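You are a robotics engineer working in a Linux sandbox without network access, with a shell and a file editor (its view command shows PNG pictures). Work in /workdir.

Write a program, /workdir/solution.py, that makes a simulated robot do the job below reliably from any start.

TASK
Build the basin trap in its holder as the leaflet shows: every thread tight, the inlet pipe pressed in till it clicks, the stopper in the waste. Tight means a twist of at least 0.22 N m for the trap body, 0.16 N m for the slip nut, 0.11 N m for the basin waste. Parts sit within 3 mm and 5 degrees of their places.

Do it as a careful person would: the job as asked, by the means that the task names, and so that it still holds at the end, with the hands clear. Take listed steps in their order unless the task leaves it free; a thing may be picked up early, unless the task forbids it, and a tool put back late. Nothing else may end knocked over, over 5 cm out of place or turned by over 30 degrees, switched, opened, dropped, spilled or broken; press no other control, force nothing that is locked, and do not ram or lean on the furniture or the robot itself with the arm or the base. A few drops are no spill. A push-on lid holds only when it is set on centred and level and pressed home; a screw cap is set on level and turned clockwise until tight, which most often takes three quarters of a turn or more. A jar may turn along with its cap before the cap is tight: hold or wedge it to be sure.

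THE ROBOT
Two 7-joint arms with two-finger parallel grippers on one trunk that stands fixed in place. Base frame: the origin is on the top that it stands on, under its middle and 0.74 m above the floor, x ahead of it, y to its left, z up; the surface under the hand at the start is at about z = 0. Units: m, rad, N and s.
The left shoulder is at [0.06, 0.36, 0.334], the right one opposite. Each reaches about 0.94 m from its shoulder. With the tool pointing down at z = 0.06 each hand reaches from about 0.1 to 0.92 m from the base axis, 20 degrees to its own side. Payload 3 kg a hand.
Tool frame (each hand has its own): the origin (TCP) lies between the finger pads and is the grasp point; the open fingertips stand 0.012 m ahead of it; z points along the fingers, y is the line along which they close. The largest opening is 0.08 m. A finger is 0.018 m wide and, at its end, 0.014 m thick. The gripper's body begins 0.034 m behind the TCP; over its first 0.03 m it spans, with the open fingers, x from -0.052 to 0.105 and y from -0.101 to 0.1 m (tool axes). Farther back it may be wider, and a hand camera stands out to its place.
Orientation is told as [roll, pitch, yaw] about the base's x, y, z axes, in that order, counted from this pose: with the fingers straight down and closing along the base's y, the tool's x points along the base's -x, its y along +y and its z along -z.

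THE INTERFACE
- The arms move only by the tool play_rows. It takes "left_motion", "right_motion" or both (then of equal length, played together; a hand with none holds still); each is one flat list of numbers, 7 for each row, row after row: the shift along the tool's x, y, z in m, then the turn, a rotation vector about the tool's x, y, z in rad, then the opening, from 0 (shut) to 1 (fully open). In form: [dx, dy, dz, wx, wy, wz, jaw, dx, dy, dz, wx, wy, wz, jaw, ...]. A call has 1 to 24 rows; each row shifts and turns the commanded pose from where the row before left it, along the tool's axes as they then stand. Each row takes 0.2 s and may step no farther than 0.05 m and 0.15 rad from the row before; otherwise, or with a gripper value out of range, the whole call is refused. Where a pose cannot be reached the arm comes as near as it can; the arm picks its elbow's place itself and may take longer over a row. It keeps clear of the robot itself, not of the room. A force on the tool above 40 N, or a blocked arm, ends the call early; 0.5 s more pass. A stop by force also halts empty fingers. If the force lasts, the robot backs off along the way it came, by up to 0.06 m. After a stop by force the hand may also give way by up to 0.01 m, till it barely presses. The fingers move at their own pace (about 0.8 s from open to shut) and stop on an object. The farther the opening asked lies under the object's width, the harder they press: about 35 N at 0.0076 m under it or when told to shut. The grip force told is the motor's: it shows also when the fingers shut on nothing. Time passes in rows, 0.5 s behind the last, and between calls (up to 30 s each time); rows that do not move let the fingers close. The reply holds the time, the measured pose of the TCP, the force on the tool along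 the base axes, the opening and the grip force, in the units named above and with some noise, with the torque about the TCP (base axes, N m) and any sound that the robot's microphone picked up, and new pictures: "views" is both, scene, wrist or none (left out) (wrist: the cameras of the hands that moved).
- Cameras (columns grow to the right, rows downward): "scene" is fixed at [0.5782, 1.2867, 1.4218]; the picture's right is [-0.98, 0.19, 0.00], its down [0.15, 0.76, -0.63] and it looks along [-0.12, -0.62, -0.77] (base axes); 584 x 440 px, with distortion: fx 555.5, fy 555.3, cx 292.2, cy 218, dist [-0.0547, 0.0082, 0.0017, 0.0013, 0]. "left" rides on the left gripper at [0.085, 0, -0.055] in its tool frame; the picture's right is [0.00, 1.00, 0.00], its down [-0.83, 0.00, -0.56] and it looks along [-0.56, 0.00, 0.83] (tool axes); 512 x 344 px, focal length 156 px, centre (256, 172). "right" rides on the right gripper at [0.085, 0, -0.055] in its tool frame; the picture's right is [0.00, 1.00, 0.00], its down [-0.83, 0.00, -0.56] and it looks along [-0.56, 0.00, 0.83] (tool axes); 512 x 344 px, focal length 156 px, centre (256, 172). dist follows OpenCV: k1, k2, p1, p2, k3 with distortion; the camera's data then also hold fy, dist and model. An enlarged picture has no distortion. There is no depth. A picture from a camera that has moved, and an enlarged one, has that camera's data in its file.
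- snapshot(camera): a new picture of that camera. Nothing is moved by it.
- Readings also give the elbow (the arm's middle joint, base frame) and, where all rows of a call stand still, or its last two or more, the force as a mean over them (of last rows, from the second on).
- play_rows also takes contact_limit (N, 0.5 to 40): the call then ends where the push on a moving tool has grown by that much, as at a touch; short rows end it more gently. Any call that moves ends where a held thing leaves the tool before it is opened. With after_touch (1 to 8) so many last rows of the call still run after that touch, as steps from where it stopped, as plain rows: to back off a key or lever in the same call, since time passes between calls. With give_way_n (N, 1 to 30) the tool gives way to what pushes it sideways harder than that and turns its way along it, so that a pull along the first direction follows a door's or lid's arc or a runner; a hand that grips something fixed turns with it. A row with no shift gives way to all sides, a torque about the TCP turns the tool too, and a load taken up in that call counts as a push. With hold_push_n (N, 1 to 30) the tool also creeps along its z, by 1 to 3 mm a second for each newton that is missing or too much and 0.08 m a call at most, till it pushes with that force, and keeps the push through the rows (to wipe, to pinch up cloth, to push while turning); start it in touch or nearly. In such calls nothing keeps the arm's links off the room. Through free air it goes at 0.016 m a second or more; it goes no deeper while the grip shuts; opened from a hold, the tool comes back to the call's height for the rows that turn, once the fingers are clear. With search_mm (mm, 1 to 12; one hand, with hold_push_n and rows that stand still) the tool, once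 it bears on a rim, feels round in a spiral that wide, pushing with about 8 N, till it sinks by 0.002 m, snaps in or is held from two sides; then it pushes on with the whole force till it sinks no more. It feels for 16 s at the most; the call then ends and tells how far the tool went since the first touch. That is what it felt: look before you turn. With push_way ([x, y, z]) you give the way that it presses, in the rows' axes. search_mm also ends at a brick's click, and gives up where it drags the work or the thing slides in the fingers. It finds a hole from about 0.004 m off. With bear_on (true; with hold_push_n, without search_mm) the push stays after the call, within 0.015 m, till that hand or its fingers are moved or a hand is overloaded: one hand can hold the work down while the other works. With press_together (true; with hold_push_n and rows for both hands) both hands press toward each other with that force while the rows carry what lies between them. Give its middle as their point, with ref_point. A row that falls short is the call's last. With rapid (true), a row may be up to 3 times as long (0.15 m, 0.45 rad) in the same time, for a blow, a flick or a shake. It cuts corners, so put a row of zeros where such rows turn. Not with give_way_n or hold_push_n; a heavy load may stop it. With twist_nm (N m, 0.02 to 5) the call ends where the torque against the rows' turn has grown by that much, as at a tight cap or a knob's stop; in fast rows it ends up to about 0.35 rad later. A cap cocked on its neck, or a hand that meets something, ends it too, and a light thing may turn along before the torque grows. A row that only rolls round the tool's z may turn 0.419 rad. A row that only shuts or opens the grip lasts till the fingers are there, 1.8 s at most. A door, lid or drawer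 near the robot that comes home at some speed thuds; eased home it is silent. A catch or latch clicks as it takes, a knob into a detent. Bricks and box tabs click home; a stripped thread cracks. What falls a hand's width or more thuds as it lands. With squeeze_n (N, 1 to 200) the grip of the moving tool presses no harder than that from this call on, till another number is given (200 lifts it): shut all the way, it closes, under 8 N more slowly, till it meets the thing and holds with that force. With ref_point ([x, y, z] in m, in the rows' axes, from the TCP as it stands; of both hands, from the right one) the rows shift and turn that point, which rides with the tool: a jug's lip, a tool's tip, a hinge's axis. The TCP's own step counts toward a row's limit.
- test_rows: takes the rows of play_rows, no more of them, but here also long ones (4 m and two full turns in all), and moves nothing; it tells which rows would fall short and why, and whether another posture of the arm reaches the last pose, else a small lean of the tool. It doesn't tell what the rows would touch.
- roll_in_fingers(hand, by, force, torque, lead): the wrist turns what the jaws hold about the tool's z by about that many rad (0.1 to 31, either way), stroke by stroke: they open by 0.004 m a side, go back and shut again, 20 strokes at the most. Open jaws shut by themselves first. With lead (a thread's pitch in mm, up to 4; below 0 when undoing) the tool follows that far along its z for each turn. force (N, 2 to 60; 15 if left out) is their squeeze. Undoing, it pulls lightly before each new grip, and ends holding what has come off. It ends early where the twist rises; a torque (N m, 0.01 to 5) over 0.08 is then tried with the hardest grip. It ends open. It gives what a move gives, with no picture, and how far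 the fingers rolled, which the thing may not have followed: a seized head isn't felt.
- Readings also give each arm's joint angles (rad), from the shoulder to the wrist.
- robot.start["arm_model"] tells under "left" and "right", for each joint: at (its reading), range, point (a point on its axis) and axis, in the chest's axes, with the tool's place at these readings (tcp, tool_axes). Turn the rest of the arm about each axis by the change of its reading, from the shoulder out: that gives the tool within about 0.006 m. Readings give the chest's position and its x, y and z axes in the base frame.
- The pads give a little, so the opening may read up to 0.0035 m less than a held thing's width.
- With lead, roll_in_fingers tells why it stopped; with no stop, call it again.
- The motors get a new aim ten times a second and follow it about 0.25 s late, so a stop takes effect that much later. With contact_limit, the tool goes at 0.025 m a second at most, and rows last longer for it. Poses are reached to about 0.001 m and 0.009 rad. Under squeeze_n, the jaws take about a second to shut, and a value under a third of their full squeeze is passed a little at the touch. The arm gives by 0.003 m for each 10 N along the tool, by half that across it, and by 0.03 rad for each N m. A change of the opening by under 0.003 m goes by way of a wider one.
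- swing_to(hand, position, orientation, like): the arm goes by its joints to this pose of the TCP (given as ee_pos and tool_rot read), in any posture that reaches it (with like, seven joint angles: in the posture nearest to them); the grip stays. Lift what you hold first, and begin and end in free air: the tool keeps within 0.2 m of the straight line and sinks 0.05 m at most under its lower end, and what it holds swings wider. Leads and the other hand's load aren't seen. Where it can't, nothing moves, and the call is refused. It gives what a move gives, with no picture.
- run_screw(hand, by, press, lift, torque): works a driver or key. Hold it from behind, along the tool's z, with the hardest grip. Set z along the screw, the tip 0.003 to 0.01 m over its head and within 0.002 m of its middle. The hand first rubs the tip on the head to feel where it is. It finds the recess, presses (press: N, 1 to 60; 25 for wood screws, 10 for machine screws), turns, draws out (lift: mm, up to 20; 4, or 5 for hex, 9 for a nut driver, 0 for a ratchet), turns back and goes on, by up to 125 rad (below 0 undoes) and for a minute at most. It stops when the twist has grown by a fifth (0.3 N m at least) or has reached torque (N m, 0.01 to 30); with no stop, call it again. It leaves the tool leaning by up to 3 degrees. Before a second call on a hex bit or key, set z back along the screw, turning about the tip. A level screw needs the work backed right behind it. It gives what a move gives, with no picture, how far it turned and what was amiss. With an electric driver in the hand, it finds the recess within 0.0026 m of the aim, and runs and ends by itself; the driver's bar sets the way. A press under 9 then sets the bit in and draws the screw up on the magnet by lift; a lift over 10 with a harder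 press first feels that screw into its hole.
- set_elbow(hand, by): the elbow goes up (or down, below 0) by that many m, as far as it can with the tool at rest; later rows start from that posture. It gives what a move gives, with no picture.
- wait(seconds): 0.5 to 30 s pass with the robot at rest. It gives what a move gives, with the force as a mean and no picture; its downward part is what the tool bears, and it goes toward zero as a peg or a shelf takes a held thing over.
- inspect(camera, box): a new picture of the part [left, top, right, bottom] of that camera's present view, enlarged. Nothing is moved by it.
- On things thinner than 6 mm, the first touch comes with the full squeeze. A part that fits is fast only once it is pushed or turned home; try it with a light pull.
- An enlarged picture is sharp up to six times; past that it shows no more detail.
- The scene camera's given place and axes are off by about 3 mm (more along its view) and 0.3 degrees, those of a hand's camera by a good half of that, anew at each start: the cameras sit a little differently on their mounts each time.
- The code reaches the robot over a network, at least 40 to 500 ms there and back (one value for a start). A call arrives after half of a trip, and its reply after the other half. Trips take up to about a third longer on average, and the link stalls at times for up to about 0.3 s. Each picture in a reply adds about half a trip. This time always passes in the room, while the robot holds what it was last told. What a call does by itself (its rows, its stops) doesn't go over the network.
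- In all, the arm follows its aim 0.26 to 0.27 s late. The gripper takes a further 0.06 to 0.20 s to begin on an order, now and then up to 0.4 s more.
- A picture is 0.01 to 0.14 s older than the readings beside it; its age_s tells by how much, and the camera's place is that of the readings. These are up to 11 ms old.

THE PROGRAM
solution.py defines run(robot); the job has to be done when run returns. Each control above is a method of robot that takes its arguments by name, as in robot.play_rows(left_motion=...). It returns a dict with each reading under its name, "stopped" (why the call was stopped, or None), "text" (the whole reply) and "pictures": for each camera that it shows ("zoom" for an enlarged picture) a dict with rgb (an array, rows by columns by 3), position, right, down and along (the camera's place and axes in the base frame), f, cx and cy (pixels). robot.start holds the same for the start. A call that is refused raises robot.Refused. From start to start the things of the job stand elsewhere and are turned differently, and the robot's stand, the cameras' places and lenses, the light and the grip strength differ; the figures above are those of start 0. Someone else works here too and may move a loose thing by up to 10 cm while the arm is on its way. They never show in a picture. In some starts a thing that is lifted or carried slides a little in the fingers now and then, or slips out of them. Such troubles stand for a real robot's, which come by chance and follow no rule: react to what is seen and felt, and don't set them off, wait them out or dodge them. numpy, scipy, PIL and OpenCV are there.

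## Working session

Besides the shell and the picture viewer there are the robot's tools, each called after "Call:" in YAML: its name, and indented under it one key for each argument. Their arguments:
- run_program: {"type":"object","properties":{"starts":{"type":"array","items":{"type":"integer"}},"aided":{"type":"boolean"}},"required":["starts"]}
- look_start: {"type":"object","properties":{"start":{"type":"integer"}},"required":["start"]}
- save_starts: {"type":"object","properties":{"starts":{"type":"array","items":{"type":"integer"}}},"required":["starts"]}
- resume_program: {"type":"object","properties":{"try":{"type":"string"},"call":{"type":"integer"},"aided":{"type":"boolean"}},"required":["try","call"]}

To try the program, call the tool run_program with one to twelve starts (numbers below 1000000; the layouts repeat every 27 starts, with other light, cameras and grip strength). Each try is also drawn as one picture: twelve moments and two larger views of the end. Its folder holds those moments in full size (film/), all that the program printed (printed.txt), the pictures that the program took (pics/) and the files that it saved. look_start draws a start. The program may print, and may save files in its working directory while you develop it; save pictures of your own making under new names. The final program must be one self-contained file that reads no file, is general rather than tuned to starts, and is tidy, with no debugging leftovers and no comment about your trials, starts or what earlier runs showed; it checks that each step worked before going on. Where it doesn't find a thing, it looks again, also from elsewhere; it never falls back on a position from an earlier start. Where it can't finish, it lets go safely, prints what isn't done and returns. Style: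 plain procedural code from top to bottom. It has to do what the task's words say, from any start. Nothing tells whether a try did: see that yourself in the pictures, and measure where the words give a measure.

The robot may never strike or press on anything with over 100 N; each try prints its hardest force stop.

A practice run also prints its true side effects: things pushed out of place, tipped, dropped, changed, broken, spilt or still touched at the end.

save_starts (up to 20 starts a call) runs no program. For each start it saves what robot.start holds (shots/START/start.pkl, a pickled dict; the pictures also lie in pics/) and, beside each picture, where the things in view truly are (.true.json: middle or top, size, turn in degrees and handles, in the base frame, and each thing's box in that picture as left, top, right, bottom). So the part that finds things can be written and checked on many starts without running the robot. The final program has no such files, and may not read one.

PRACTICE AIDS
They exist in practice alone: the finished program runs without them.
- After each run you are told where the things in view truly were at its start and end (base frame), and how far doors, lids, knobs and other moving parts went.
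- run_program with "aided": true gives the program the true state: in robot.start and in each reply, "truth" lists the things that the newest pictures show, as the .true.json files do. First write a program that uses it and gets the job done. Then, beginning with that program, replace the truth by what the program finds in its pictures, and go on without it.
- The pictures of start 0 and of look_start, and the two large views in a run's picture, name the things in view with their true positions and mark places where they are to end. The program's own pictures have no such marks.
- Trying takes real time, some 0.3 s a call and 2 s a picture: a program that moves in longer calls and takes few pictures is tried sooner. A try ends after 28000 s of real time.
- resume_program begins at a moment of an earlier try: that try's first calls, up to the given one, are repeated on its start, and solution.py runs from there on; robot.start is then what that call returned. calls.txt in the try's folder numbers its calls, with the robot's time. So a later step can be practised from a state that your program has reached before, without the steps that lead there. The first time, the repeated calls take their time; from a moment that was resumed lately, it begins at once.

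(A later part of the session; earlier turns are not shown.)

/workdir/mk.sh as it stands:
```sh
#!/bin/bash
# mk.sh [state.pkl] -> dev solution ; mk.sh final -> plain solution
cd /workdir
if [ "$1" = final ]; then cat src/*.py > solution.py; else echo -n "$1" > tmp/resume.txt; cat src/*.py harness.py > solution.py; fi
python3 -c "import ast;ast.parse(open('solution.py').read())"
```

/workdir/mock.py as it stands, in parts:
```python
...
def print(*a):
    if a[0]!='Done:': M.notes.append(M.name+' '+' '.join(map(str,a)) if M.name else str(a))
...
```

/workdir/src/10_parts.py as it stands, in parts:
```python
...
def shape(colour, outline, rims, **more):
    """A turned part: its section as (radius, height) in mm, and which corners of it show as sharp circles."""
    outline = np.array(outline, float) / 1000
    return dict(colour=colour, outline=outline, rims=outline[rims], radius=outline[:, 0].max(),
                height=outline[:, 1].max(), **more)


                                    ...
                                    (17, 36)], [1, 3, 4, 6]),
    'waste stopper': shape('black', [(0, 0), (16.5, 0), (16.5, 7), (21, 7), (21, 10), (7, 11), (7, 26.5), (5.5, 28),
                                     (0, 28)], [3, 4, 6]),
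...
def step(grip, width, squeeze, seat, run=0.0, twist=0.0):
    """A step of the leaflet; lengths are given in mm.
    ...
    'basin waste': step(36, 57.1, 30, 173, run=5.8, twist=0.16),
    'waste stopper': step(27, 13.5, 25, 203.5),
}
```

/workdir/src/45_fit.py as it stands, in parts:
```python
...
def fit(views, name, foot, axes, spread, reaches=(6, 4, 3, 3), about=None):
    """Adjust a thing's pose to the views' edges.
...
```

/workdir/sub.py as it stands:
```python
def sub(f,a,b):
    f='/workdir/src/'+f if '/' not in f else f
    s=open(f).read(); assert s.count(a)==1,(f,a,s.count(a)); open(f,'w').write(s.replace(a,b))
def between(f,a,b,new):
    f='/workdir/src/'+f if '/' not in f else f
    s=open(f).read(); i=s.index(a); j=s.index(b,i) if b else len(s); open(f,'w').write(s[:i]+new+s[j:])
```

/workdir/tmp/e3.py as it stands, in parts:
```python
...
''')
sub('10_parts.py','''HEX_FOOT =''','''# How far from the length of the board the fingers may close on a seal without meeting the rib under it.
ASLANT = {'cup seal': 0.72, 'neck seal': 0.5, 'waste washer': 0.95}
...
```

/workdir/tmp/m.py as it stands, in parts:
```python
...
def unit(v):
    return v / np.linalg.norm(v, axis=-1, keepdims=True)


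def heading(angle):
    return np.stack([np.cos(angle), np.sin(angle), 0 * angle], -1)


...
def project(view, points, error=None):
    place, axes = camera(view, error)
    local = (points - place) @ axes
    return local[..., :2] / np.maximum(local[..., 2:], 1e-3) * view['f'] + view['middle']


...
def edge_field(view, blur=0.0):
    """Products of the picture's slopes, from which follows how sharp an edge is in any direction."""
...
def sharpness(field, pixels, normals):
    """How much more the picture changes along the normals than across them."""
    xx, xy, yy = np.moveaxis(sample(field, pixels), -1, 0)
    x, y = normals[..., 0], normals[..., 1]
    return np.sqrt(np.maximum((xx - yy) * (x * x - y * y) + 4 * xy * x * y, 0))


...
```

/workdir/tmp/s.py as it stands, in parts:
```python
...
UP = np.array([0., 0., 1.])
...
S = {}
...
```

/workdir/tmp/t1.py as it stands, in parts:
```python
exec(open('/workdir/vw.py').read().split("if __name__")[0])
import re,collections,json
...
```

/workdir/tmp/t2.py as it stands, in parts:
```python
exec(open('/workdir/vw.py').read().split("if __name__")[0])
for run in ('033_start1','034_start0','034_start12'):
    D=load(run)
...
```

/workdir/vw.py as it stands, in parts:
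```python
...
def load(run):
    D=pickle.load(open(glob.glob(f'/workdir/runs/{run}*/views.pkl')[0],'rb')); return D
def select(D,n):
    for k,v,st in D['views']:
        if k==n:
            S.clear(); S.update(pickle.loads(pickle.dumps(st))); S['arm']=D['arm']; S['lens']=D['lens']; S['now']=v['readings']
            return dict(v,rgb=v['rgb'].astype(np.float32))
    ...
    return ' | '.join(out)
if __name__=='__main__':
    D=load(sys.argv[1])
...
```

View /workdir/tmp/b.png

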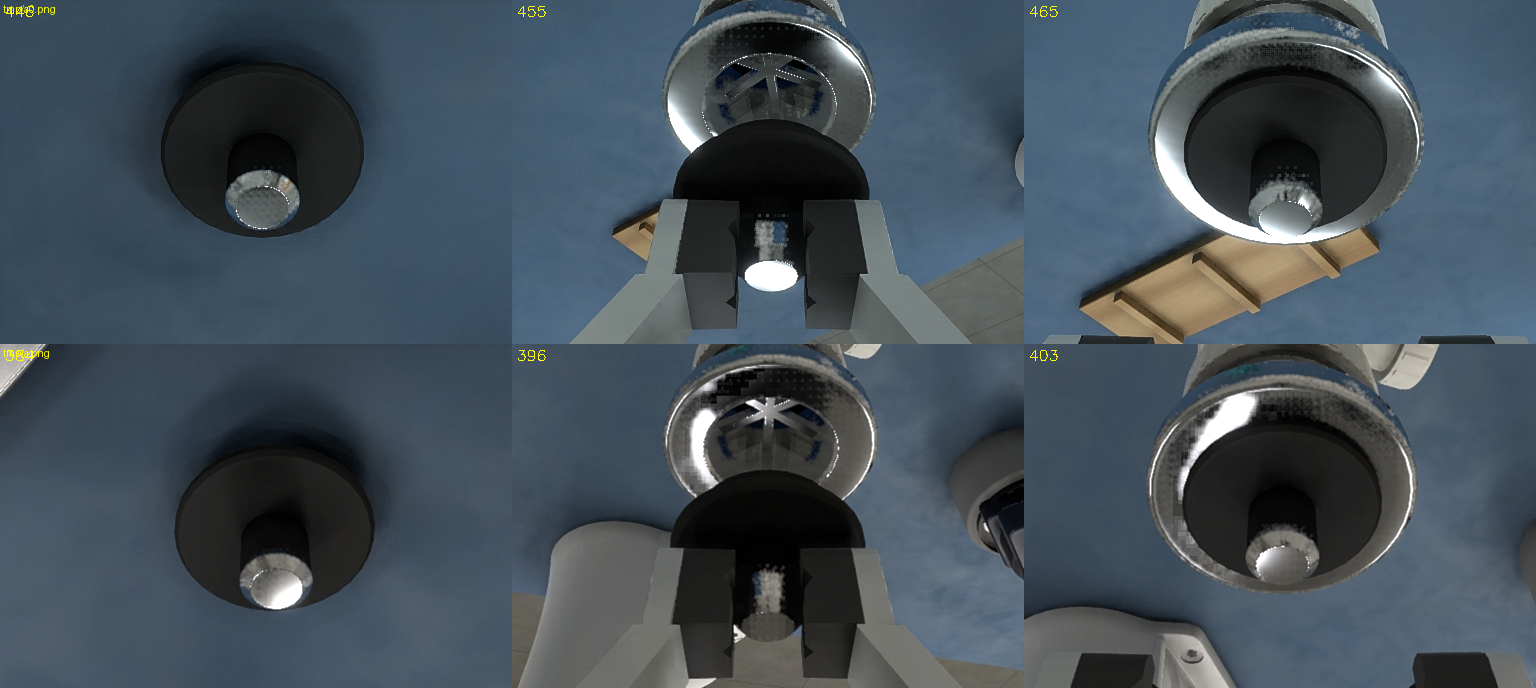

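```bash
cd /workdir && cat > tmp/st.py <<'E'
exec(open('/workdir/vw.py').read().split("if __name__")[0])
cases=[('034_start0',446,[.163,.1698,0]),('034_start0',455,[.3468,.1487,.232]),('034_start0',465,[.3475,.1489,.202]),('034_start12',384,[.1891,-.0015,0]),('034_start12',396,[.2761,.0785,.232]),('034_start12',403,[.2755,.0778,.202])]
rs=np.arange(3,25,.25); zs=np.arange(-2,32,.25); a=heading(np.linspace(0,2*np.pi,72,endpoint=False)); ims=[]; tot=0
for run,n,foot in cases:
    v=select(load(run),n); f=edge_field(v,.6); foot=np.array(foot)
    P=foot+rs[None,:,None,None]*a/1000+zs[:,None,None,None]*UP/1000
    px=project(v,P); al=unit(project(v,P+1e-4*np.cross(UP,a))-px); nr=al[...,::-1]*[-1,1]
    sc=np.tanh(sharpness(f,px,nr)/.5).mean(-1); tot=tot+sc
    ims.append(cv2.resize(np.uint8(np.clip(sc[::-1]*350,0,255)),None,fx=2.4,fy=2.4))
    pk=(sc==cv2.dilate(sc,np.ones((5,5))))&(sc>.3); print(n,[(rs[j],zs[i],round(float(sc[i,j]),2)) for i,j in sorted(zip(*np.where(pk)),key=lambda t:-sc[t])[:5]])
tot/=6; pk=(tot==cv2.dilate(tot,np.ones((5,5)))); print([(float(rs[j]),float(zs[i]),round(float(tot[i,j]),2)) for i,j in sorted(zip(*np.where(pk)),key=lambda t:-tot[t])[:8]])
E
python3 tmp/st.py | sed 's/np.float64//g'; grep -h -A12 '"waste stopper"' shots/12/pics/000_scene.true.json | tr -d ' \n' | cut -c1-400
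```

```text
446 [((7.0), (26.5), 1.0), ((21.0), (10.75), 0.98), ((20.0), (12.75), 0.94), ((5.0), (29.0), 0.92), ((7.25), (13.25), 0.77)]
455 [((5.0), (28.25), 1.0), ((3.0), (17.5), 0.79), ((3.75), (18.5), 0.76), ((6.5), (26.5), 0.72), ((6.75), (27.25), 0.7)]
465 [((21.25), (10.5), 0.99), ((7.25), (24.75), 0.96), ((21.5), (9.0), 0.93), ((20.25), (11.75), 0.91), ((5.0), (28.25), 0.84)]
384 [((7.0), (26.5), 1.0), ((20.0), (12.75), 0.97), ((21.25), (11.0), 0.96), ((5.0), (29.5), 0.92), ((5.5), (23.75), 0.68)]
396 [((5.0), (28.5), 0.9), ((3.0), (18.0), 0.76), ((7.25), (26.75), 0.65), ((3.75), (23.25), 0.6), ((7.0), (30.0), 0.57)]
403 [((7.25), (25.25), 0.97), ((21.0), (9.75), 0.93), ((21.25), (10.5), 0.93), ((20.25), (11.75), 0.91), ((5.25), (27.5), 0.83)]
[(5.0, 28.25, 0.82), (7.0, 25.75, 0.82), (21.25, 10.5, 0.79), (20.0, 12.25, 0.69), (3.0, 19.5, 0.56), (7.25, 12.75, 0.55), (6.75, 11.0, 0.55), (3.5, 18.75, 0.55)]
{"time_s":0.0,"things":[{"name":"trapcup","centre":[0.599,0.159,0.026],"size":[0.058,0.058,0.052],"yaw":37.0,"tilt":0,"foot_top_z":[0.0,0.052],"box":[133,309,168,348]},{"name":"haircatcher","centre":[0.394,0.096,0.026],"size":[0.04,0.04,0.052],"yaw":41.0,"tilt":0,"foot_top_z":[0.0,0.052],"box":[200,242,221,269]},{"name":"cupseal","centre":[0.389,0.411,0.02],"size":[0.058,0.058,0.004],"yaw":-104.0,
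```

```bash
cd /workdir && cat > tmp/e5.py <<'E'
exec(open('sub.py').read())
between('10_parts.py',"    'waste stopper': shape(","}\nSEALS","""    'waste stopper': shape('black', [(0, 0), (16.5, 0), (16.5, 8), (21.15, 8.3), (21.15, 10.6), (20, 12.4), (7, 12.5),
                                     (7, 26.2), (5, 28.5), (0, 28.5)], [4, 5, 7, 8]),
""")
sub('10_parts.py',"step(27, 13.5, 25, 203.5)","step(27, 13, 25, 202)")
E
python3 tmp/e5.py; cat > tmp/st2.py <<'E'
exec(open('/workdir/vw.py').read().split("if __name__")[0])
for run,n,foot in [('034_start0',446,[.163,.1698,0]),('034_start0',455,[.3468,.1487,.232]),('034_start0',465,[.3475,.1489,.202]),('034_start12',384,[.1891,-.0015,0]),('034_start12',396,[.2761,.0785,.232]),('034_start12',403,[.2755,.0778,.202])]:
    v=select(load(run),n); S['barred']=[]; r=fit([v],'waste stopper',np.array(foot),np.eye(3),[0.0015,0.0015,0.002,0.015,0.015,0,.007],(10,6,4,3,3)); print(n,r[3].round(2),(r[0]-foot).round(4))
E
python3 tmp/st2.py; ./mk.sh
```

```text
446 0.91 [-0.0001  0.0003 -0.    ]
455 0.56 [ 0.0001  0.0007 -0.0008]
465 0.79 [-0.0001 -0.0005 -0.0004]
384 0.88 [-0.0002  0.      0.0001]
396 0.51 [ 0.     -0.     -0.0002]
403 0.81 [ 0.0006 -0.0003 -0.0002]
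```

Call:
run_program:
  starts: [6,17,15,7]
  aided: true

```text
start 6: the program ran to its end; ended at 939 s after 452 calls; force stops 0; side effects: none; picture: runs/037_start6/film.png
truly, at the start (base frame, m): trap cup middle [0.455, 0.194, 0.026], turned 44.0 degrees; hair catcher middle [0.086, 0.241, 0.026], turned -72.0 degrees; cup seal middle [0.317, 0.426, 0.02], turned -105.0 degrees; dip pipe middle [0.289, -0.094, 0.055], turned 32.0 degrees; neck seal middle [0.299, 0.354, 0.021], turned -105.0 degrees; waste washer middle [0.281, 0.286, 0.02], turned -105.0 degrees; waste stopper middle [0.34, 0.03, 0.014], turned 95.0 degrees; trap body middle [0.431, 0.561, 0.037], turned 75.0 degrees; slip nut middle [0.185, 0.174, 0.012], turned -122.0 degrees; inlet pipe middle [0.473, 0.009, 0.024], turned 90.0 degrees; basin waste middle [0.107, 0.078, 0.019], turned -122.0 degrees; seal board middle [0.3, 0.358, 0.009], turned -105.0 degrees; trap leaflet middle [0.651, 0.222, 0.133], turned -81.0 degrees
truly, at the end (base frame, m): trap cup middle [0.34, 0.15, 0.036], turned 29.0 degrees; hair catcher middle [0.34, 0.15, 0.049], turned 74.0 degrees; cup seal middle [0.34, 0.15, 0.052], turned 170.0 degrees; dip pipe middle [0.34, 0.151, 0.095], turned 47.0 degrees; neck seal middle [0.34, 0.151, 0.134], turned -132.0 degrees; waste washer middle [0.34, 0.151, 0.171], turned -89.0 degrees; waste stopper middle [0.34, 0.15, 0.215], turned 125.0 degrees; trap body middle [0.339, 0.137, 0.091], turned -95.0 degrees; slip nut middle [0.34, 0.15, 0.13], turned 26.0 degrees; inlet pipe middle [0.34, 0.151, 0.158], turned 135.0 degrees; basin waste middle [0.34, 0.151, 0.191], turned 43.0 degrees; seal board middle [0.3, 0.36, 0.009],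 turned -105.0 degrees; trap leaflet middle [0.651, 0.222, 0.133], turned -81.0 degrees
calls 452 time 938.5

start 17: the program ran to its end; ended at 1506 s after 728 calls; force stops 0; side effects: none; picture: runs/037_start17/film.png
truly, at the start (base frame, m): trap cup middle [0.127, 0.187, 0.026], turned 57.0 degrees; hair catcher middle [0.491, 0.358, 0.026], turned -8.0 degrees; cup seal middle [0.342, 0.424, 0.02], turned -116.0 degrees; dip pipe middle [0.245, -0.057, 0.055], turned -107.0 degrees; neck seal middle [0.308, 0.357, 0.021], turned -116.0 degrees; waste washer middle [0.277, 0.294, 0.02], turned -116.0 degrees; waste stopper middle [0.185, 0.122, 0.014], turned -125.0 degrees; trap body middle [0.553, 0.286, 0.037], turned -161.0 degrees; slip nut middle [0.402, 0.197, 0.012], turned 70.0 degrees; inlet pipe middle [0.054, -0.228, 0.024], turned -133.0 degrees; basin waste middle [0.063, 0.092, 0.019], turned 28.0 degrees; trap leaflet middle [0.434, -0.218, 0.133], turned -149.0 degrees; seal board middle [0.311, 0.361, 0.009], turned -116.0 degrees
truly, at the end (base frame, m): trap cup middle [0.276, 0.078, 0.036], turned -17.0 degrees; cup seal middle [0.276, 0.078, 0.052], turned 157.0 degrees; dip pipe middle [0.275, 0.077, 0.095], turned 60.0 degrees; waste stopper middle [0.276, 0.077, 0.215], turned -125.0 degrees; trap body middle [0.263, 0.074, 0.091], turned -164.0 degrees; slip nut middle [0.276, 0.078, 0.13], turned -88.0 degrees; inlet pipe middle [0.275, 0.077, 0.158], turned 56.0 degrees; basin waste middle [0.275, 0.077, 0.191], turned -140.0 degrees; trap leaflet middle [0.434, -0.218, 0.133], turned -149.0 degrees; seal board middle [0.31, 0.361, 0.009], turned -116.0 degrees
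[138] Trying again: the left arm was stopped: stopped (left hand): the held thing left the tool; the commanded pose is now the measured one
[154] Trying again: the trap body slipped from the fingers
[186] Trying again: the trap body does not go in
[454] Trying again: the basin waste slipped from the fingers
[555] Trying again: no free way for the right arm
[558] Trying again: no free way for the right arm
calls 728 time 1506.2

start 15: the program ran to its end; ended at 869 s after 429 calls; force stops 0; side effects: none; picture: runs/037_start15/film.png
truly, at the start (base frame, m): trap cup middle [0.464, 0.11, 0.026], turned -89.0 degrees; hair catcher middle [0.4, 0.506, 0.026], turned -39.0 degrees; cup seal middle [0.13, 0.235, 0.02], turned -77.0 degrees; dip pipe middle [0.359, -0.123, 0.055], turned -38.0 degrees; neck seal middle [0.148, 0.162, 0.021], turned -77.0 degrees; waste washer middle [0.164, 0.094, 0.02], turned -77.0 degrees; waste stopper middle [0.449, -0.015, 0.014], turned -116.0 degrees; trap body middle [0.516, 0.339, 0.037], turned 43.0 degrees; slip nut middle [0.264, 0.178, 0.012], turned 21.0 degrees; inlet pipe middle [0.275, 0.026, 0.024], turned 88.0 degrees; basin waste middle [0.257, -0.07, 0.019], turned -151.0 degrees; trap leaflet middle [0.652, 0.023, 0.133], turned -101.0 degrees
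truly, at the end (base frame, m): trap cup middle [0.34, 0.05, 0.036], turned -91.0 degrees; hair catcher middle [0.34, 0.05, 0.049], turned -52.0 degrees; cup seal middle [0.34, 0.049, 0.052], turned -49.0 degrees; dip pipe middle [0.341, 0.05, 0.095], turned -91.0 degrees; neck seal middle [0.341, 0.05, 0.134], turned 160.0 degrees; waste washer middle [0.341, 0.05, 0.171], turned 158.0 degrees; waste stopper middle [0.341, 0.05, 0.219], turned -116.0 degrees; trap body middle [0.34, 0.037, 0.091], turned -92.0 degrees; slip nut middle [0.34, 0.05, 0.13], turned -174.0 degrees; inlet pipe middle [0.341, 0.05, 0.158], turned 156.0 degrees; basin waste middle [0.341, 0.05, 0.191], turned -52.0 degrees; trap leaflet middle [0.652, 0.023, 0.133], turned -101.0 degrees; seal board middle [0.147, 0.167, 0.009], turned -77.0 degrees
calls 429 time 868.5

start 7: the program ran to its end; ended at 1005 s after 489 calls; force stops 0; side effects: none; picture: runs/037_start7/film.png
truly, at the start (base frame, m): trap cup middle [0.453, 0.268, 0.026], turned 17.0 degrees; hair catcher middle [0.49, 0.189, 0.026], turned 115.0 degrees; cup seal middle [0.347, 0.428, 0.02], turned -101.0 degrees; dip pipe middle [0.23, -0.009, 0.055], turned -59.0 degrees; neck seal middle [0.333, 0.354, 0.021], turned -101.0 degrees; waste washer middle [0.319, 0.286, 0.02], turned -101.0 degrees; waste stopper middle [0.142, 0.028, 0.014], turned 102.0 degrees; trap body middle [0.63, 0.425, 0.037], turned 12.0 degrees; slip nut middle [0.32, 0.01, 0.012], turned -40.0 degrees; inlet pipe middle [0.077, 0.086, 0.024], turned 12.0 degrees; basin waste middle [0.252, 0.125, 0.019], turned 20.0 degrees; trap leaflet middle [0.469, -0.117, 0.133], turned -125.0 degrees; seal board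 middle [0.334, 0.359, 0.009], turned -101.0 degrees
truly, at the end (base frame, m): trap cup middle [0.346, 0.148, 0.036], turned -77.0 degrees; hair catcher middle [0.347, 0.148, 0.049], turned 48.0 degrees; cup seal middle [0.346, 0.148, 0.052], turned 72.0 degrees; dip pipe middle [0.346, 0.148, 0.095], turned -147.0 degrees; neck seal middle [0.346, 0.148, 0.134], turned 123.0 degrees; waste washer middle [0.347, 0.148, 0.171], turned -160.0 degrees; waste stopper middle [0.345, 0.148, 0.215], turned -138.0 degrees; trap body middle [0.334, 0.152, 0.091], turned 164.0 degrees; slip nut middle [0.346, 0.148, 0.13], turned 98.0 degrees; inlet pipe middle [0.346, 0.148, 0.158], turned -103.0 degrees; basin waste middle [0.346, 0.148, 0.191], turned 144.0 degrees; trap leaflet middle [0.469, -0.117, 0.133], turned -125.0 degrees; seal board middle [0.334, 0.359, 0.009], turned -101.0 degrees
[361] Trying again: the basin waste does not run down its thread (the arm has no room for the strokes)
calls 489 time 1005.1
```

```bash
cd /workdir; awk '/== build_in waste stopper/,0' runs/037_start15/log.txt | cut -c1-210 | grep -v swing_to | tail -28; echo; awk '/== build_in trap body/,/== build_in dip/' runs/037_start7/log.txt | cut -c1-230 | grep -v swing_to
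```

```text
415 t=846.9 play_rows r  x3 d=[ -1.3   0.  -60.9] w=0.00 jaw=0.000 -> [ 0.4478 -0.0171  0.088 ] op=0.0130 F=[-0.4, -0.6, -0.5]   
== put_on right waste stopper
418 t=852.0 wait r {'seconds': 0.5}  -> [0.341  0.0484 0.2596] op=0.0130 F=[0.2, 0.7, -0.5]   
419 t=-1.0 inspect r {'box': [173, 156, 330, 261]}  pic#55   
   fit waste stopper q=0.50 foot [0.3392 0.0493 0.2319] moved [-0.6 -0.3 -0.1] tilt=0.006 err_mm=[ 0.2 -0.7 -0.1] 
   fit waste stopper q=0.40 foot [0.3348 0.0542 0.2322] moved [-0.1  0.4 -0.3] tilt=0.336 err_mm=[-4.2  4.2  0.2] 
   fit waste stopper q=0.57 foot [0.3423 0.0473 0.2304] moved [ 0.   1.  -0.2] tilt=0.193 err_mm=[ 3.3 -2.7 -1.6] 
   fit waste stopper q=0.43 foot [0.3373 0.0504 0.2329] moved [ 0.3 -1.3  0.2] tilt=0.251 err_mm=[-1.7  0.4  0.9] 
   fit basin waste q=0.67 foot [0.3402 0.0499 0.1729] moved [-0.  -0.1 -0.1] tilt=0.004 err_mm=[-0.8 -0.1 -0.1] 
420 t=856.2 play_rows r  x2 d=[ 2.3 -0.3 -4.5] w=-0.00 jaw=0.000 -> [0.3426 0.0471 0.2644] op=0.0130 F=[0.5, 0.9, 0.1]   
421 t=-1.0 inspect r {'box': [173, 147, 330, 253]}  pic#56   
   fit waste stopper q=0.48 foot [0.3399 0.0502 0.235 ] moved [ 0.1  0.2 -0.4] tilt=0.002 err_mm=[ 0.9 -0.8  2. ] 
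   fit waste stopper q=0.37 foot [0.334  0.055  0.2344] moved [ 0.3  0.6 -0.8] tilt=0.356 err_mm=[-5.   4.   1.4] 
   fit waste stopper q=0.43 foot [0.3344 0.0547 0.2304] moved [ 0.5  0.5 -0.7] tilt=0.203 err_mm=[-4.6  3.7 -2.6] 
   fit waste stopper q=0.34 foot [0.3359 0.0532 0.2345] moved [0.8 0.1 0.2] tilt=0.278 err_mm=[-3.1  2.2  1.5] 
   fit basin waste q=0.72 foot [0.3404 0.0502 0.173 ] moved [ 0.2 -0.2  0. ] tilt=0.005 err_mm=[-0.6  0.2  0. ] 
422 t=860.4 play_rows r {'contact_limit': 6} x1 d=[ 3.6 -0.3 15.6] w=0.00 jaw=0.000 -> [0.3419 0.0464 0.2475] op=0.0130 F=[0.7, -0.8, -0.6]   
423 t=861.3 play_rows r {'contact_limit': 6} x1 d=[ 1.7 -1.3  5.9] w=0.00 jaw=0.000 -> [0.3427 0.0471 0.2419] op=0.0130 F=[0.4, 0.3, -1.1]   
424 t=862.3 play_rows r {'contact_limit': 5} x2 d=[ 1.4 -0.   7.3] w=0.00 jaw=0.000 -> [0.3451 0.0475 0.2351] op=0.0130 F=[-0.2, -0.5, -0.2]   
425 t=864.1 play_rows r {'hold_push_n': 4} x6 d=[0. 0. 0.] w=0.00 jaw=0.000 -> [0.3452 0.0479 0.2331] op=0.0130 F=[-0.5, -1.0, 4.2]   
== secure right waste stopper
426 t=865.9 play_rows r  x2 d=[0. 0. 0.] w=0.00 jaw=0.038 -> [0.3452 0.0478 0.2331] op=0.0377 F=[0.3, 0.2, 0.2]   
427 t=866.9 play_rows r  x2 d=[ -7.5   0.1 -38.4] w=0.00 jaw=0.038 -> [0.3452 0.0463 0.2695] op=0.0377 F=[0.9, 0.6, -0.6]   
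428 t=-1.0 inspect r {'box': [194, 139, 306, 214]}  pic#57   
   fit waste stopper q=0.55 foot [0.3407 0.0499 0.2014] moved [-0.3  0.3 -0.6] tilt=0.006 err_mm=[-0.3 -0.1  0.4] 
   on_trap waste stopper -0.00044525539661316265
PRINT Done: waste stopper
429 t=868.5 play_rows r  x2 d=[-11.5   0.1 -58.9] w=0.00 jaw=0.038 -> [0.3441 0.0461 0.3296] op=0.0377 F=[-0.6, -0.1, 0.9]   

== build_in trap body
   grasp trap body left cost=0.93 angles [ 0.      0.     -1.5708] q [-0.11  0.46  0.    2.17  0.    0.5  -1.68]
125 t=187.8 wait l {'seconds': 0.5}  -> [0.6175 0.4198 0.1239] op=0.0695 F=[0.3, -0.1, -0.7]   
126 t=189.0 play_rows l  x2 d=[0. 0. 0.] w=0.00 jaw=0.064 -> [0.6175 0.4198 0.1239] op=0.0636 F=[-0.6, 0.0, -0.1]   
127 t=-1.0 inspect l {'box': [161, 99, 351, 227]}  pic#27   
   fit trap body q=0.74 foot [0.6168 0.4223 0.    ] moved [ 0.1 -0.1  0. ] tilt=0.000 err_mm=[0.1 0.1 0. ] 
   turn trap body q=0.76 yaw=11.5 true 12.0
128 t=192.0 play_rows l {'contact_limit': 6} x1 d=[ 2.4 -0.6 27.9] w=0.00 jaw=0.064 -> [0.6161 0.4217 0.0956] op=0.0636 F=[-0.1, -0.5, 0.5]   
129 t=193.1 play_rows l {'contact_limit': 6} x1 d=[ 0.6  0.7 12.6] w=0.00 jaw=0.064 -> [0.6172 0.4228 0.0826] op=0.0636 F=[-0.1, 0.1, -0.3]   
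130 t=193.9 play_rows l {'contact_limit': 6} x1 d=[-0.5 -0.4  6.6] w=0.00 jaw=0.064 -> [0.6174 0.4224 0.0768] op=0.0636 F=[0.3, -0.6, -0.8]   
131 t=195.8 play_rows l {'squeeze_n': 30} x2 d=[0. 0. 0.] w=0.00 jaw=0.000 -> [0.6174 0.4225 0.0766] op=0.0389 F=[0.1, 0.7, 0.1]   
132 t=196.8 play_rows l  x2 d=[  0.2  -0.6 -57.3] w=0.00 jaw=0.000 -> [0.6168 0.4227 0.1342] op=0.0389 F=[0.9, 0.8, -1.2]   
== put_on left trap body
133 t=-1.0 inspect l {'box': [145, 122, 364, 270]}  pic#28   
   fit trap body q=0.66 foot [0.6172 0.4224 0.0585] moved [0.9 0.1 0.9] tilt=0.006 err_mm=[ 0.4 -0.8  0.5] 
   turn trap body q=0.78 yaw=12.8 true 12.0
136 t=202.3 wait l {'seconds': 0.5}  -> [0.3469 0.1485 0.1735] op=0.0389 F=[0.1, -0.7, -1.0]   
137 t=-1.0 inspect l {'box': [160, 134, 352, 262]}  pic#29   
   fit trap body q=0.74 foot [0.3467 0.149  0.0978] moved [ 0.5 -0.1  0.1] tilt=0.012 err_mm=[-0.  -0.1  1.8] 
   turn trap body q=0.73 yaw=-122.9 true -125.0
   fit hair catcher q=0.38 foot [0.3493 0.1463 0.0239] moved [0.3 0.3 0. ] tilt=0.001 err_mm=[ 2.3 -2.7  0.9] 
138 t=204.0 play_rows l  x1 d=[-25.4  -0.5  -3. ] w=0.02 jaw=0.000 -> [0.3294 0.1679 0.1766] op=0.0389 F=[-0.7, -0.9, -0.3]   
139 t=-1.0 inspect l {'box': [140, 107, 371, 262]}  pic#30   
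   fit trap body q=0.75 foot [0.3293 0.1674 0.0997] moved [ 0.2 -0.1 -1.2] tilt=0.002 err_mm=[-0.6 -0.5 -0.3] 
   turn trap body q=0.69 yaw=-125.3 true -126.0
   fit hair catcher q=0.46 foot [0.3482 0.1449 0.0239] moved [ 0.7 -1.1 -0. ] tilt=0.002 err_mm=[ 1.2 -4.1  0.9] 
140 t=206.9 play_rows l {'contact_limit': 6} x2 d=[29.7  1.4 14.9] w=-0.02 jaw=0.000 -> [0.3486 0.1441 0.1619] op=0.0389 F=[-0.5, -0.1, -0.5]   
141 t=207.8 play_rows l {'contact_limit': 6} x1 d=[-0.8 -0.1  7.1] w=-0.00 jaw=0.000 -> [0.3482 0.1449 0.1553] op=0.0389 F=[0.2, 0.0, -0.5]   
142 t=209.4 play_rows l {'contact_limit': 5} x4 d=[-0.   0.  16.6] w=0.00 jaw=0.000 -> [0.3481 0.1447 0.1419] op=0.0385 F=[1.2, 0.0, 0.2] STOP stopped in row 4 (left hand): the force on the tool changed by as much as was asked; th
143 t=211.1 play_rows l {'hold_push_n': 4} x6 d=[0. 0. 0.] w=0.00 jaw=0.000 -> [0.3491 0.1451 0.1416] op=0.0385 F=[0.3, -1.1, 3.3]   
144 t=212.2 play_rows l {'contact_limit': 5} x1 d=[0.  0.  2.9] w=0.00 jaw=0.000 -> [0.349  0.1448 0.1407] op=0.0386 F=[-0.7, -0.2, -0.9] STOP stopped in row 1 (left hand): the force on the tool changed by as much as was asked; th
145 t=214.0 play_rows l {'hold_push_n': 4} x6 d=[0. 0. 0.] w=0.00 jaw=0.000 -> [0.3487 0.1453 0.1366] op=0.0386 F=[-0.1, -0.9, 3.2]   
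== secure left trap body
146 t=252.8 roll_in_fingers l {'by': 7.283, 'force': 25, 'torque': 0.31, 'lead': 2.4}  -> [0.3466 0.1478 0.1328] op=0.0585 F=[0.2, -0.2, 0.1]   rolled 7.278
   TEXT fingers rolled: 7.278 | strokes: 4
147 t=253.6 play_rows l  x1 d=[-1.9  2.7 -0. ] w=0.00 jaw=0.059 -> [0.3488 0.1452 0.1326] op=0.0585 F=[-0.5, -1.2, 0.5]   
148 t=290.6 roll_in_fingers l {'by': 7.283, 'force': 25, 'torque': 0.31, 'lead': 2.4}  -> [0.3465 0.1477 0.131 ] op=0.0585 F=[0.1, 0.5, -1.0] STOP the twist at the wrist rose to the torque asked for  rolled 5.411
   TEXT fingers rolled: 5.411 | strokes: 5 | stopped: the twist at the wrist rose to the torque asked for
149 t=291.4 play_rows l  x1 d=[-3.   1.2  0. ] w=0.00 jaw=0.059 -> [0.3492 0.1462 0.131 ] op=0.0585 F=[-0.8, -0.5, 0.6]   
150 t=292.7 play_rows l  x2 d=[0. 0. 0.] w=0.00 jaw=0.064 -> [0.3492 0.1462 0.131 ] op=0.0642 F=[1.5, -0.6, 0.5]   
151 t=293.7 play_rows l  x2 d=[ -0.2  -0.  -42.7] w=0.00 jaw=0.064 -> [0.3486 0.146  0.1734] op=0.0642 F=[-0.6, -1.0, 0.2]   
152 t=-1.0 inspect l {'box': [155, 99, 355, 233]}  pic#31   
   fit trap body q=0.69 foot [0.3472 0.1476 0.0543] moved [-0.4  0.6  1.3] tilt=0.009 err_mm=[ 0.7 -1.   0.3] 
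   turn trap body q=0.78 yaw=-136.1 true -135.0
   on_trap trap body 0.0005574473650511757
PRINT Done: trap body
== build_in dip pipe
```

```bash
cd /workdir && awk '/== build_in trap body/,/== build_in dip/' runs/037_start17/log.txt | cut -c1-190 | grep -v "inspect\|wait" | sed 's/the commanded pose is now.*//'
```

```text
== build_in trap body
   grasp trap body left cost=0.93 angles [0.     0.     1.5708] q [ 0.14  0.37 -0.    2.35 -0.    0.42  1.71]
126 t=198.6 swing_to l   -> [0.5322 0.1049 0.2282] op=0.0696 F=[-0.2, 0.1, 0.5]   
127 t=200.8 swing_to l   -> [0.5602 0.1954 0.1756] op=0.0696 F=[0.3, -0.4, -0.3]   
128 t=203.0 swing_to l   -> [0.5665 0.2878 0.1237] op=0.0696 F=[-0.3, 0.5, -0.2]   
130 t=205.3 play_rows l  x2 d=[0. 0. 0.] w=0.00 jaw=0.064 -> [0.5665 0.2878 0.1238] op=0.0637 F=[0.1, 0.3, 0.3]   
   fit trap body q=0.78 foot [0.5652 0.2901 0.    ] moved [-0.2 -0.4  0. ] tilt=0.000 err_mm=[-0.5 -0.3  0. ] 
   turn trap body q=0.72 yaw=-160.6 true -161.0
132 t=208.2 play_rows l {'contact_limit': 6} x1 d=[-2.3  1.3 27.8] w=0.00 jaw=0.064 -> [0.5656 0.291  0.0956] op=0.0637 F=[-0.2, 0.2, 0.4]   
133 t=209.3 play_rows l {'contact_limit': 6} x1 d=[ 0.9  0.4 12.6] w=0.00 jaw=0.064 -> [0.5654 0.2896 0.0832] op=0.0637 F=[0.6, 0.1, 0.9]   
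134 t=210.2 play_rows l {'contact_limit': 6} x1 d=[-0.4  0.1  7.2] w=-0.01 jaw=0.064 -> [0.5654 0.2896 0.076 ] op=0.0637 F=[0.7, 0.0, 0.9]   
135 t=212.2 play_rows l {'squeeze_n': 30} x2 d=[0. 0. 0.] w=0.00 jaw=0.000 -> [0.5654 0.2896 0.0761] op=0.0386 F=[0.8, 0.0, 0.3]   
136 t=213.2 play_rows l  x2 d=[ -0.6   0.2 -57.7] w=0.00 jaw=0.000 -> [0.5646 0.2899 0.134 ] op=0.0386 F=[-1.1, -0.6, 0.1]   
== put_on left trap body
   fit trap body q=0.83 foot [0.5642 0.2901 0.0571] moved [-0.2 -0.3 -0.8] tilt=0.004 err_mm=[-0.6 -0.3 -0.9] 
   turn trap body q=0.65 yaw=-161.0 true -161.0
138 t=217.2 swing_to l   -> [0.5163 0.2151 0.1633] op=0.0000 F=[0.3, 0.4, 1.0] STOP stopped (left hand): the held thing left the tool; 
PRINT Trying again: the left arm was stopped: stopped (left hand): the held thing left the tool; 
139 t=218.8 play_rows l  x2 d=[0. 0. 0.] w=0.00 jaw=0.064 -> [0.5163 0.2151 0.1633] op=0.0637 F=[0.3, 0.2, 0.4]   
140 t=220.8 swing_to l   -> [0.5179 0.2166 0.3301] op=0.0637 F=[0.5, 0.1, 0.1]   
142 t=-1.0 snapshot l   pic#29   
   turn trap body q=0.67 yaw=119.9 true 120.0
   found trap body [0.5131 0.2148 0.    ] err_mm=[-0.6  0.5  0. ]
   grasp trap body left cost=0.93 angles [ 0.      0.     -2.3562] q [ 0.31  0.3  -0.    2.47 -0.    0.37 -2.05]
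144 t=229.2 swing_to l   -> [0.5283 0.2126 0.2583] op=0.0637 F=[-0.1, -0.1, -0.2]   
145 t=231.5 swing_to l   -> [0.5261 0.2121 0.1894] op=0.0637 F=[-1.2, -0.1, -0.3]   
146 t=234.1 swing_to l   -> [0.5135 0.2151 0.1238] op=0.0637 F=[1.0, 0.4, 0.2]   
148 t=236.2 play_rows l  x2 d=[0. 0. 0.] w=0.00 jaw=0.064 -> [0.5135 0.215  0.1238] op=0.0637 F=[0.2, 0.6, -0.7]   
   fit trap body q=0.75 foot [0.513 0.214 0.   ] moved [-0.1  0.   0. ] tilt=0.000 err_mm=[-0.8 -0.3  0. ] 
   turn trap body q=0.70 yaw=118.7 true 120.0
150 t=239.2 play_rows l {'contact_limit': 6} x1 d=[-1.2  0.4 27.8] w=0.00 jaw=0.064 -> [0.5131 0.2145 0.0963] op=0.0637 F=[0.3, -0.4, -0.4]   
151 t=240.4 play_rows l {'contact_limit': 6} x1 d=[-0.4  0.2 13.3] w=0.00 jaw=0.064 -> [0.5129 0.2142 0.0832] op=0.0637 F=[0.5, 0.2, -0.6]   
152 t=241.2 play_rows l {'contact_limit': 6} x1 d=[-0.1  0.2  7.2] w=0.00 jaw=0.064 -> [0.5131 0.2135 0.0764] op=0.0637 F=[-0.8, -0.7, 0.4]   
153 t=243.2 play_rows l {'squeeze_n': 30} x2 d=[0. 0. 0.] w=0.00 jaw=0.000 -> [0.5133 0.2136 0.0763] op=0.0382 F=[-0.2, -0.4, -0.7]   
154 t=245.1 play_rows l  x2 d=[  0.3  -0.2 -57.5] w=0.00 jaw=0.000 -> [0.5127 0.2133 0.1338] op=0.0001 F=[-0.2, 0.4, -0.2] STOP stopped in row 2 (left hand): the held thing left the tool; th
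PRINT Trying again: the trap body slipped from the fingers
155 t=246.7 play_rows l  x2 d=[0. 0. 0.] w=0.00 jaw=0.064 -> [0.5127 0.2133 0.1338] op=0.0639 F=[-0.4, -0.2, -0.4]   
156 t=248.5 swing_to l   -> [0.5131 0.2139 0.3298] op=0.0639 F=[0.5, 0.5, -0.2]   
158 t=-1.0 snapshot l   pic#32   
   turn trap body q=0.75 yaw=117.9 true 119.0
   found trap body [0.5281 0.196  0.    ] err_mm=[-0.4 -1.2  0. ]
   grasp trap body left cost=0.93 angles [ 0.      0.     -2.3562] q [ 0.34  0.34 -0.    2.4  -0.    0.4  -2.02]
160 t=255.8 swing_to l   -> [0.5286 0.1955 0.1235] op=0.0639 F=[0.2, 0.9, 0.4]   
162 t=257.9 play_rows l  x2 d=[0. 0. 0.] w=0.00 jaw=0.064 -> [0.5284 0.196  0.1237] op=0.0639 F=[1.0, -0.2, 0.1]   
   fit trap body q=0.72 foot [0.5275 0.1972 0.    ] moved [0.3 0.3 0. ] tilt=0.000 err_mm=[-1. -0.  0.] 
   turn trap body q=0.70 yaw=118.5 true 119.0
164 t=261.1 play_rows l {'contact_limit': 6} x1 d=[ 0.2 -1.4 27.7] w=0.00 jaw=0.064 -> [0.5279 0.197  0.0964] op=0.0639 F=[0.3, 0.3, -0.1]   
165 t=262.2 play_rows l {'contact_limit': 6} x1 d=[-0.1 -0.4 13.4] w=-0.00 jaw=0.064 -> [0.5267 0.1977 0.0828] op=0.0639 F=[0.0, -0.3, 0.0]   
166 t=263.1 play_rows l {'contact_limit': 6} x1 d=[0.2 1.  6.8] w=0.00 jaw=0.064 -> [0.5285 0.1973 0.0757] op=0.0639 F=[-0.7, -0.7, 0.1]   
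167 t=265.1 play_rows l {'squeeze_n': 30} x2 d=[0. 0. 0.] w=0.00 jaw=0.000 -> [0.5284 0.1973 0.0758] op=0.0383 F=[0.6, 0.6, -0.3]   
168 t=266.1 play_rows l  x2 d=[ -0.4  -0.5 -57.9] w=0.00 jaw=0.000 -> [0.5272 0.1976 0.1342] op=0.0383 F=[-0.2, -0.4, -1.0]   
== put_on left trap body
   fit trap body q=0.75 foot [0.5274 0.1967 0.0578] moved [ 1.1 -0.8 -0.6] tilt=0.004 err_mm=[-0.2 -0.5 -0.2] 
   turn trap body q=0.67 yaw=118.8 true 119.0
170 t=269.1 swing_to l   -> [0.4826 0.1066 0.2275] op=0.0383 F=[0.1, -0.3, 0.1]   
171 t=271.1 swing_to l   -> [0.4064 0.0378 0.3115] op=0.0383 F=[-0.7, 0.1, -1.1]   
172 t=273.0 swing_to l   -> [0.2755 0.0782 0.1746] op=0.0383 F=[-0.1, 0.3, -0.5]   
   fit trap body q=0.54 foot [0.2761 0.0784 0.0988] moved [-0.7 -0.6  1.1] tilt=0.004 err_mm=[0.3 0.3 0.8] 
   turn trap body q=0.75 yaw=-126.2 true -125.0
   fit hair catcher q=0.28 foot [0.276  0.0777 0.0239] moved [ 0.2 -0.5  0. ] tilt=0.004 err_mm=[ 0.  -1.3  0.9] 
175 t=276.1 play_rows l  x1 d=[-24.4   1.4  -2.1] w=-0.02 jaw=0.000 -> [0.2994 0.0721 0.1755] op=0.0383 F=[-0.6, 0.4, 0.5]   
   fit trap body q=0.67 foot [0.2998 0.0719 0.0997] moved [ 0.1 -0.3 -0.4] tilt=0.003 err_mm=[ 0.4 -0.4 -0.3] 
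   turn trap body q=0.75 yaw=-124.0 true -123.0
   fit hair catcher q=0.74 foot [0.2757 0.079  0.0239] moved [ 0.4 -0.2  0. ] tilt=0.004 err_mm=[-0.3  0.   0.9] 
177 t=279.1 play_rows l {'contact_limit': 6} x1 d=[25.3 -0.4 14.8] w=0.01 jaw=0.000 -> [0.2744 0.0785 0.1623] op=0.0383 F=[-0.1, 1.2, -0.1]   
178 t=280.0 play_rows l {'contact_limit': 6} x1 d=[-0.4  1.   8.6] w=0.00 jaw=0.000 -> [0.2748 0.0792 0.1532] op=0.0383 F=[0.4, 0.1, -0.4]   
179 t=281.6 play_rows l {'contact_limit': 5} x4 d=[-0.1  0.1 15.6] w=0.00 jaw=0.000 -> [0.2755 0.0784 0.1414] op=0.0383 F=[0.3, 0.1, 0.8] STOP stopped in row 4 (left hand): the force on the 
180 t=283.5 play_rows l {'hold_push_n': 4} x6 d=[0. 0. 0.] w=0.00 jaw=0.000 -> [0.2756 0.0789 0.1412] op=0.0383 F=[1.4, -0.7, 2.3]   
181 t=284.5 play_rows l {'contact_limit': 5} x1 d=[-0.   0.   3.6] w=0.00 jaw=0.000 -> [0.2757 0.0789 0.1413] op=0.0383 F=[0.4, -0.9, 1.7] STOP stopped in row 1 (left hand): the force on the
182 t=286.3 play_rows l {'hold_push_n': 4} x6 d=[0. 0. 0.] w=0.00 jaw=0.000 -> [0.2758 0.0789 0.141 ] op=0.0383 F=[-0.7, -0.6, 3.3]   
183 t=303.3 play_rows l {'hold_push_n': 8, 'search_mm': 3} x6 d=[0. 0. 0.] w=0.00 jaw=0.000 -> [0.2789 0.0761 0.1388] op=0.0383 F=[-2.5, 0.2, 7.0]   
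   TEXT left joints allow a turn about the tool's z of: [4.363, -1.571] | the left tool went since the first touch: [0.0035, -0.0025, -0.0021]
184 t=305.1 play_rows l {'hold_push_n': 4} x6 d=[0. 0. 0.] w=0.00 jaw=0.000 -> [0.2787 0.0765 0.1387] op=0.0383 F=[-2.4, -0.8, 4.2]   
185 t=322.1 play_rows l {'hold_push_n': 8, 'search_mm': 3} x6 d=[0. 0. 0.] w=0.00 jaw=0.000 -> [0.276  0.0773 0.1375] op=0.0383 F=[1.2, -1.1, 7.7]   
   TEXT left joints allow a turn about the tool's z of: [4.363, -1.571] | the left tool went since the first touch: [-0.0028, 0.0007, -0.0012]
186 t=323.9 play_rows l {'hold_push_n': 4} x6 d=[0. 0. 0.] w=0.00 jaw=0.000 -> [0.2763 0.0773 0.1377] op=0.0383 F=[0.0, -2.7, 2.6]   
PRINT Trying again: the trap body does not go in
187 t=324.9 play_rows l  x2 d=[ -0.2  -0.1 -44.2] w=0.00 jaw=0.000 -> [0.2746 0.0785 0.1802] op=0.0383 F=[-0.3, 0.9, -0.6]   
== put_on left trap body
   fit trap body q=0.68 foot [0.2747 0.0775 0.1052] moved [-0.1 -1.1  0.8] tilt=0.007 err_mm=[-0.2 -1.   0.2] 
   turn trap body q=0.72 yaw=-121.7 true -121.0
189 t=327.0 swing_to l   -> [0.2761 0.0797 0.1727] op=0.0383 F=[0.6, -0.6, -0.6]   
   fit trap body q=0.54 foot [0.2761 0.079  0.0987] moved [-0.1  0.1  1. ] tilt=0.015 err_mm=[-0.6 -1.1  1.7] 
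   turn trap body q=0.75 yaw=-126.0 true -125.0
   fit hair catcher q=0.32 foot [0.2754 0.077  0.0239] moved [ 0.8 -0.   0. ] tilt=0.003 err_mm=[-0.6  0.   0.9] 
192 t=329.9 play_rows l  x1 d=[-24.    0.3  -2.3] w=-0.02 jaw=0.000 -> [0.299  0.0721 0.1751] op=0.0383 F=[-0.3, 0.7, -0.9]   
   fit trap body q=0.63 foot [0.2996 0.0705 0.1005] moved [ 0.1 -0.2 -0.7] tilt=0.022 err_mm=[ 0.1 -0.7  0.5] 
   turn trap body q=0.71 yaw=-124.3 true -124.0
   fit hair catcher q=0.79 foot [0.2758 0.0773 0.0239] moved [ 0.2 -0.2  0. ] tilt=0.004 err_mm=[-0.2  0.3  0.9] 
194 t=332.7 play_rows l {'contact_limit': 6} x1 d=[24.6 -1.2 15.5] w=0.01 jaw=0.000 -> [0.2748 0.079  0.1596] op=0.0383 F=[0.7, 0.0, -0.2]   
195 t=333.6 play_rows l {'contact_limit': 6} x1 d=[-0.6 -0.   7.1] w=0.00 jaw=0.000 -> [0.276  0.0787 0.1521] op=0.0383 F=[0.0, 0.5, -1.1]   
196 t=335.4 play_rows l {'contact_limit': 5} x4 d=[-0.  -0.  15.7] w=0.00 jaw=0.000 -> [0.2764 0.0781 0.1382] op=0.0383 F=[0.1, -0.4, 0.1] STOP stopped in row 4 (left hand): the force on the
197 t=337.2 play_rows l {'hold_push_n': 4} x6 d=[0. 0. 0.] w=0.00 jaw=0.000 -> [0.2761 0.0781 0.1376] op=0.0383 F=[-0.5, -1.5, 4.5]   
198 t=339.0 play_rows l {'hold_push_n': 4} x6 d=[0. 0. 0.] w=0.00 jaw=0.000 -> [0.2761 0.0778 0.1371] op=0.0383 F=[0.6, -3.0, 3.1]   
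199 t=356.0 play_rows l {'hold_push_n': 8, 'search_mm': 3} x6 d=[0. 0. 0.] w=0.00 jaw=0.000 -> [0.2779 0.0764 0.1359] op=0.0383 F=[-0.5, 0.1, 8.3]   
   TEXT left joints allow a turn about the tool's z of: [4.363, -1.571] | the left tool went since the first touch: [0.0013, -0.0012, -0.0011]
200 t=357.8 play_rows l {'hold_push_n': 4} x6 d=[0. 0. 0.] w=0.00 jaw=0.000 -> [0.278  0.0769 0.1361] op=0.0383 F=[-0.8, -0.7, 3.1]   
== secure left trap body
201 t=388.2 roll_in_fingers l {'by': 7.283, 'force': 25, 'torque': 0.31, 'lead': 2.4}  -> [0.2781 0.0775 0.1314] op=0.0585 F=[0.2, -0.8, 0.7]   rolled 7.278
   TEXT fingers rolled: 7.278 | strokes: 4
202 t=389.0 play_rows l  x1 d=[-0.6 -0.2 -0. ] w=0.00 jaw=0.059 -> [0.278  0.0767 0.1314] op=0.0585 F=[-0.1, 0.3, 0.7]   
203 t=417.9 roll_in_fingers l {'by': 7.283, 'force': 25, 'torque': 0.31, 'lead': 2.4}  -> [0.2756 0.0776 0.1285] op=0.0585 F=[-0.7, 0.1, 0.2] STOP the twist at the wrist rose to the torque a
   TEXT fingers rolled: 5.253 | strokes: 4 | stopped: the twist at the wrist rose to the torque asked for
204 t=418.7 play_rows l  x1 d=[ 2.4  0.6 -0. ] w=0.00 jaw=0.059 -> [0.2776 0.0772 0.1284] op=0.0585 F=[-0.6, 0.5, -0.8]   
205 t=419.9 play_rows l  x2 d=[0. 0. 0.] w=0.00 jaw=0.064 -> [0.2781 0.0769 0.1285] op=0.0643 F=[-0.6, -0.5, 0.8]   
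206 t=420.9 play_rows l  x2 d=[  0.1  -0.  -47. ] w=0.00 jaw=0.064 -> [0.2772 0.0765 0.1757] op=0.0643 F=[-0.4, 0.1, 0.0]   
   fit trap body q=0.82 foot [0.2756 0.0773 0.0549] moved [-0.3 -0.1 -1.1] tilt=0.001 err_mm=[-0.4 -0.9  0.9] 
   turn trap body q=0.76 yaw=-153.2 true -153.0
   on_trap trap body 0.0009808622873746016
PRINT Done: trap body
== build_in dip pipe
```

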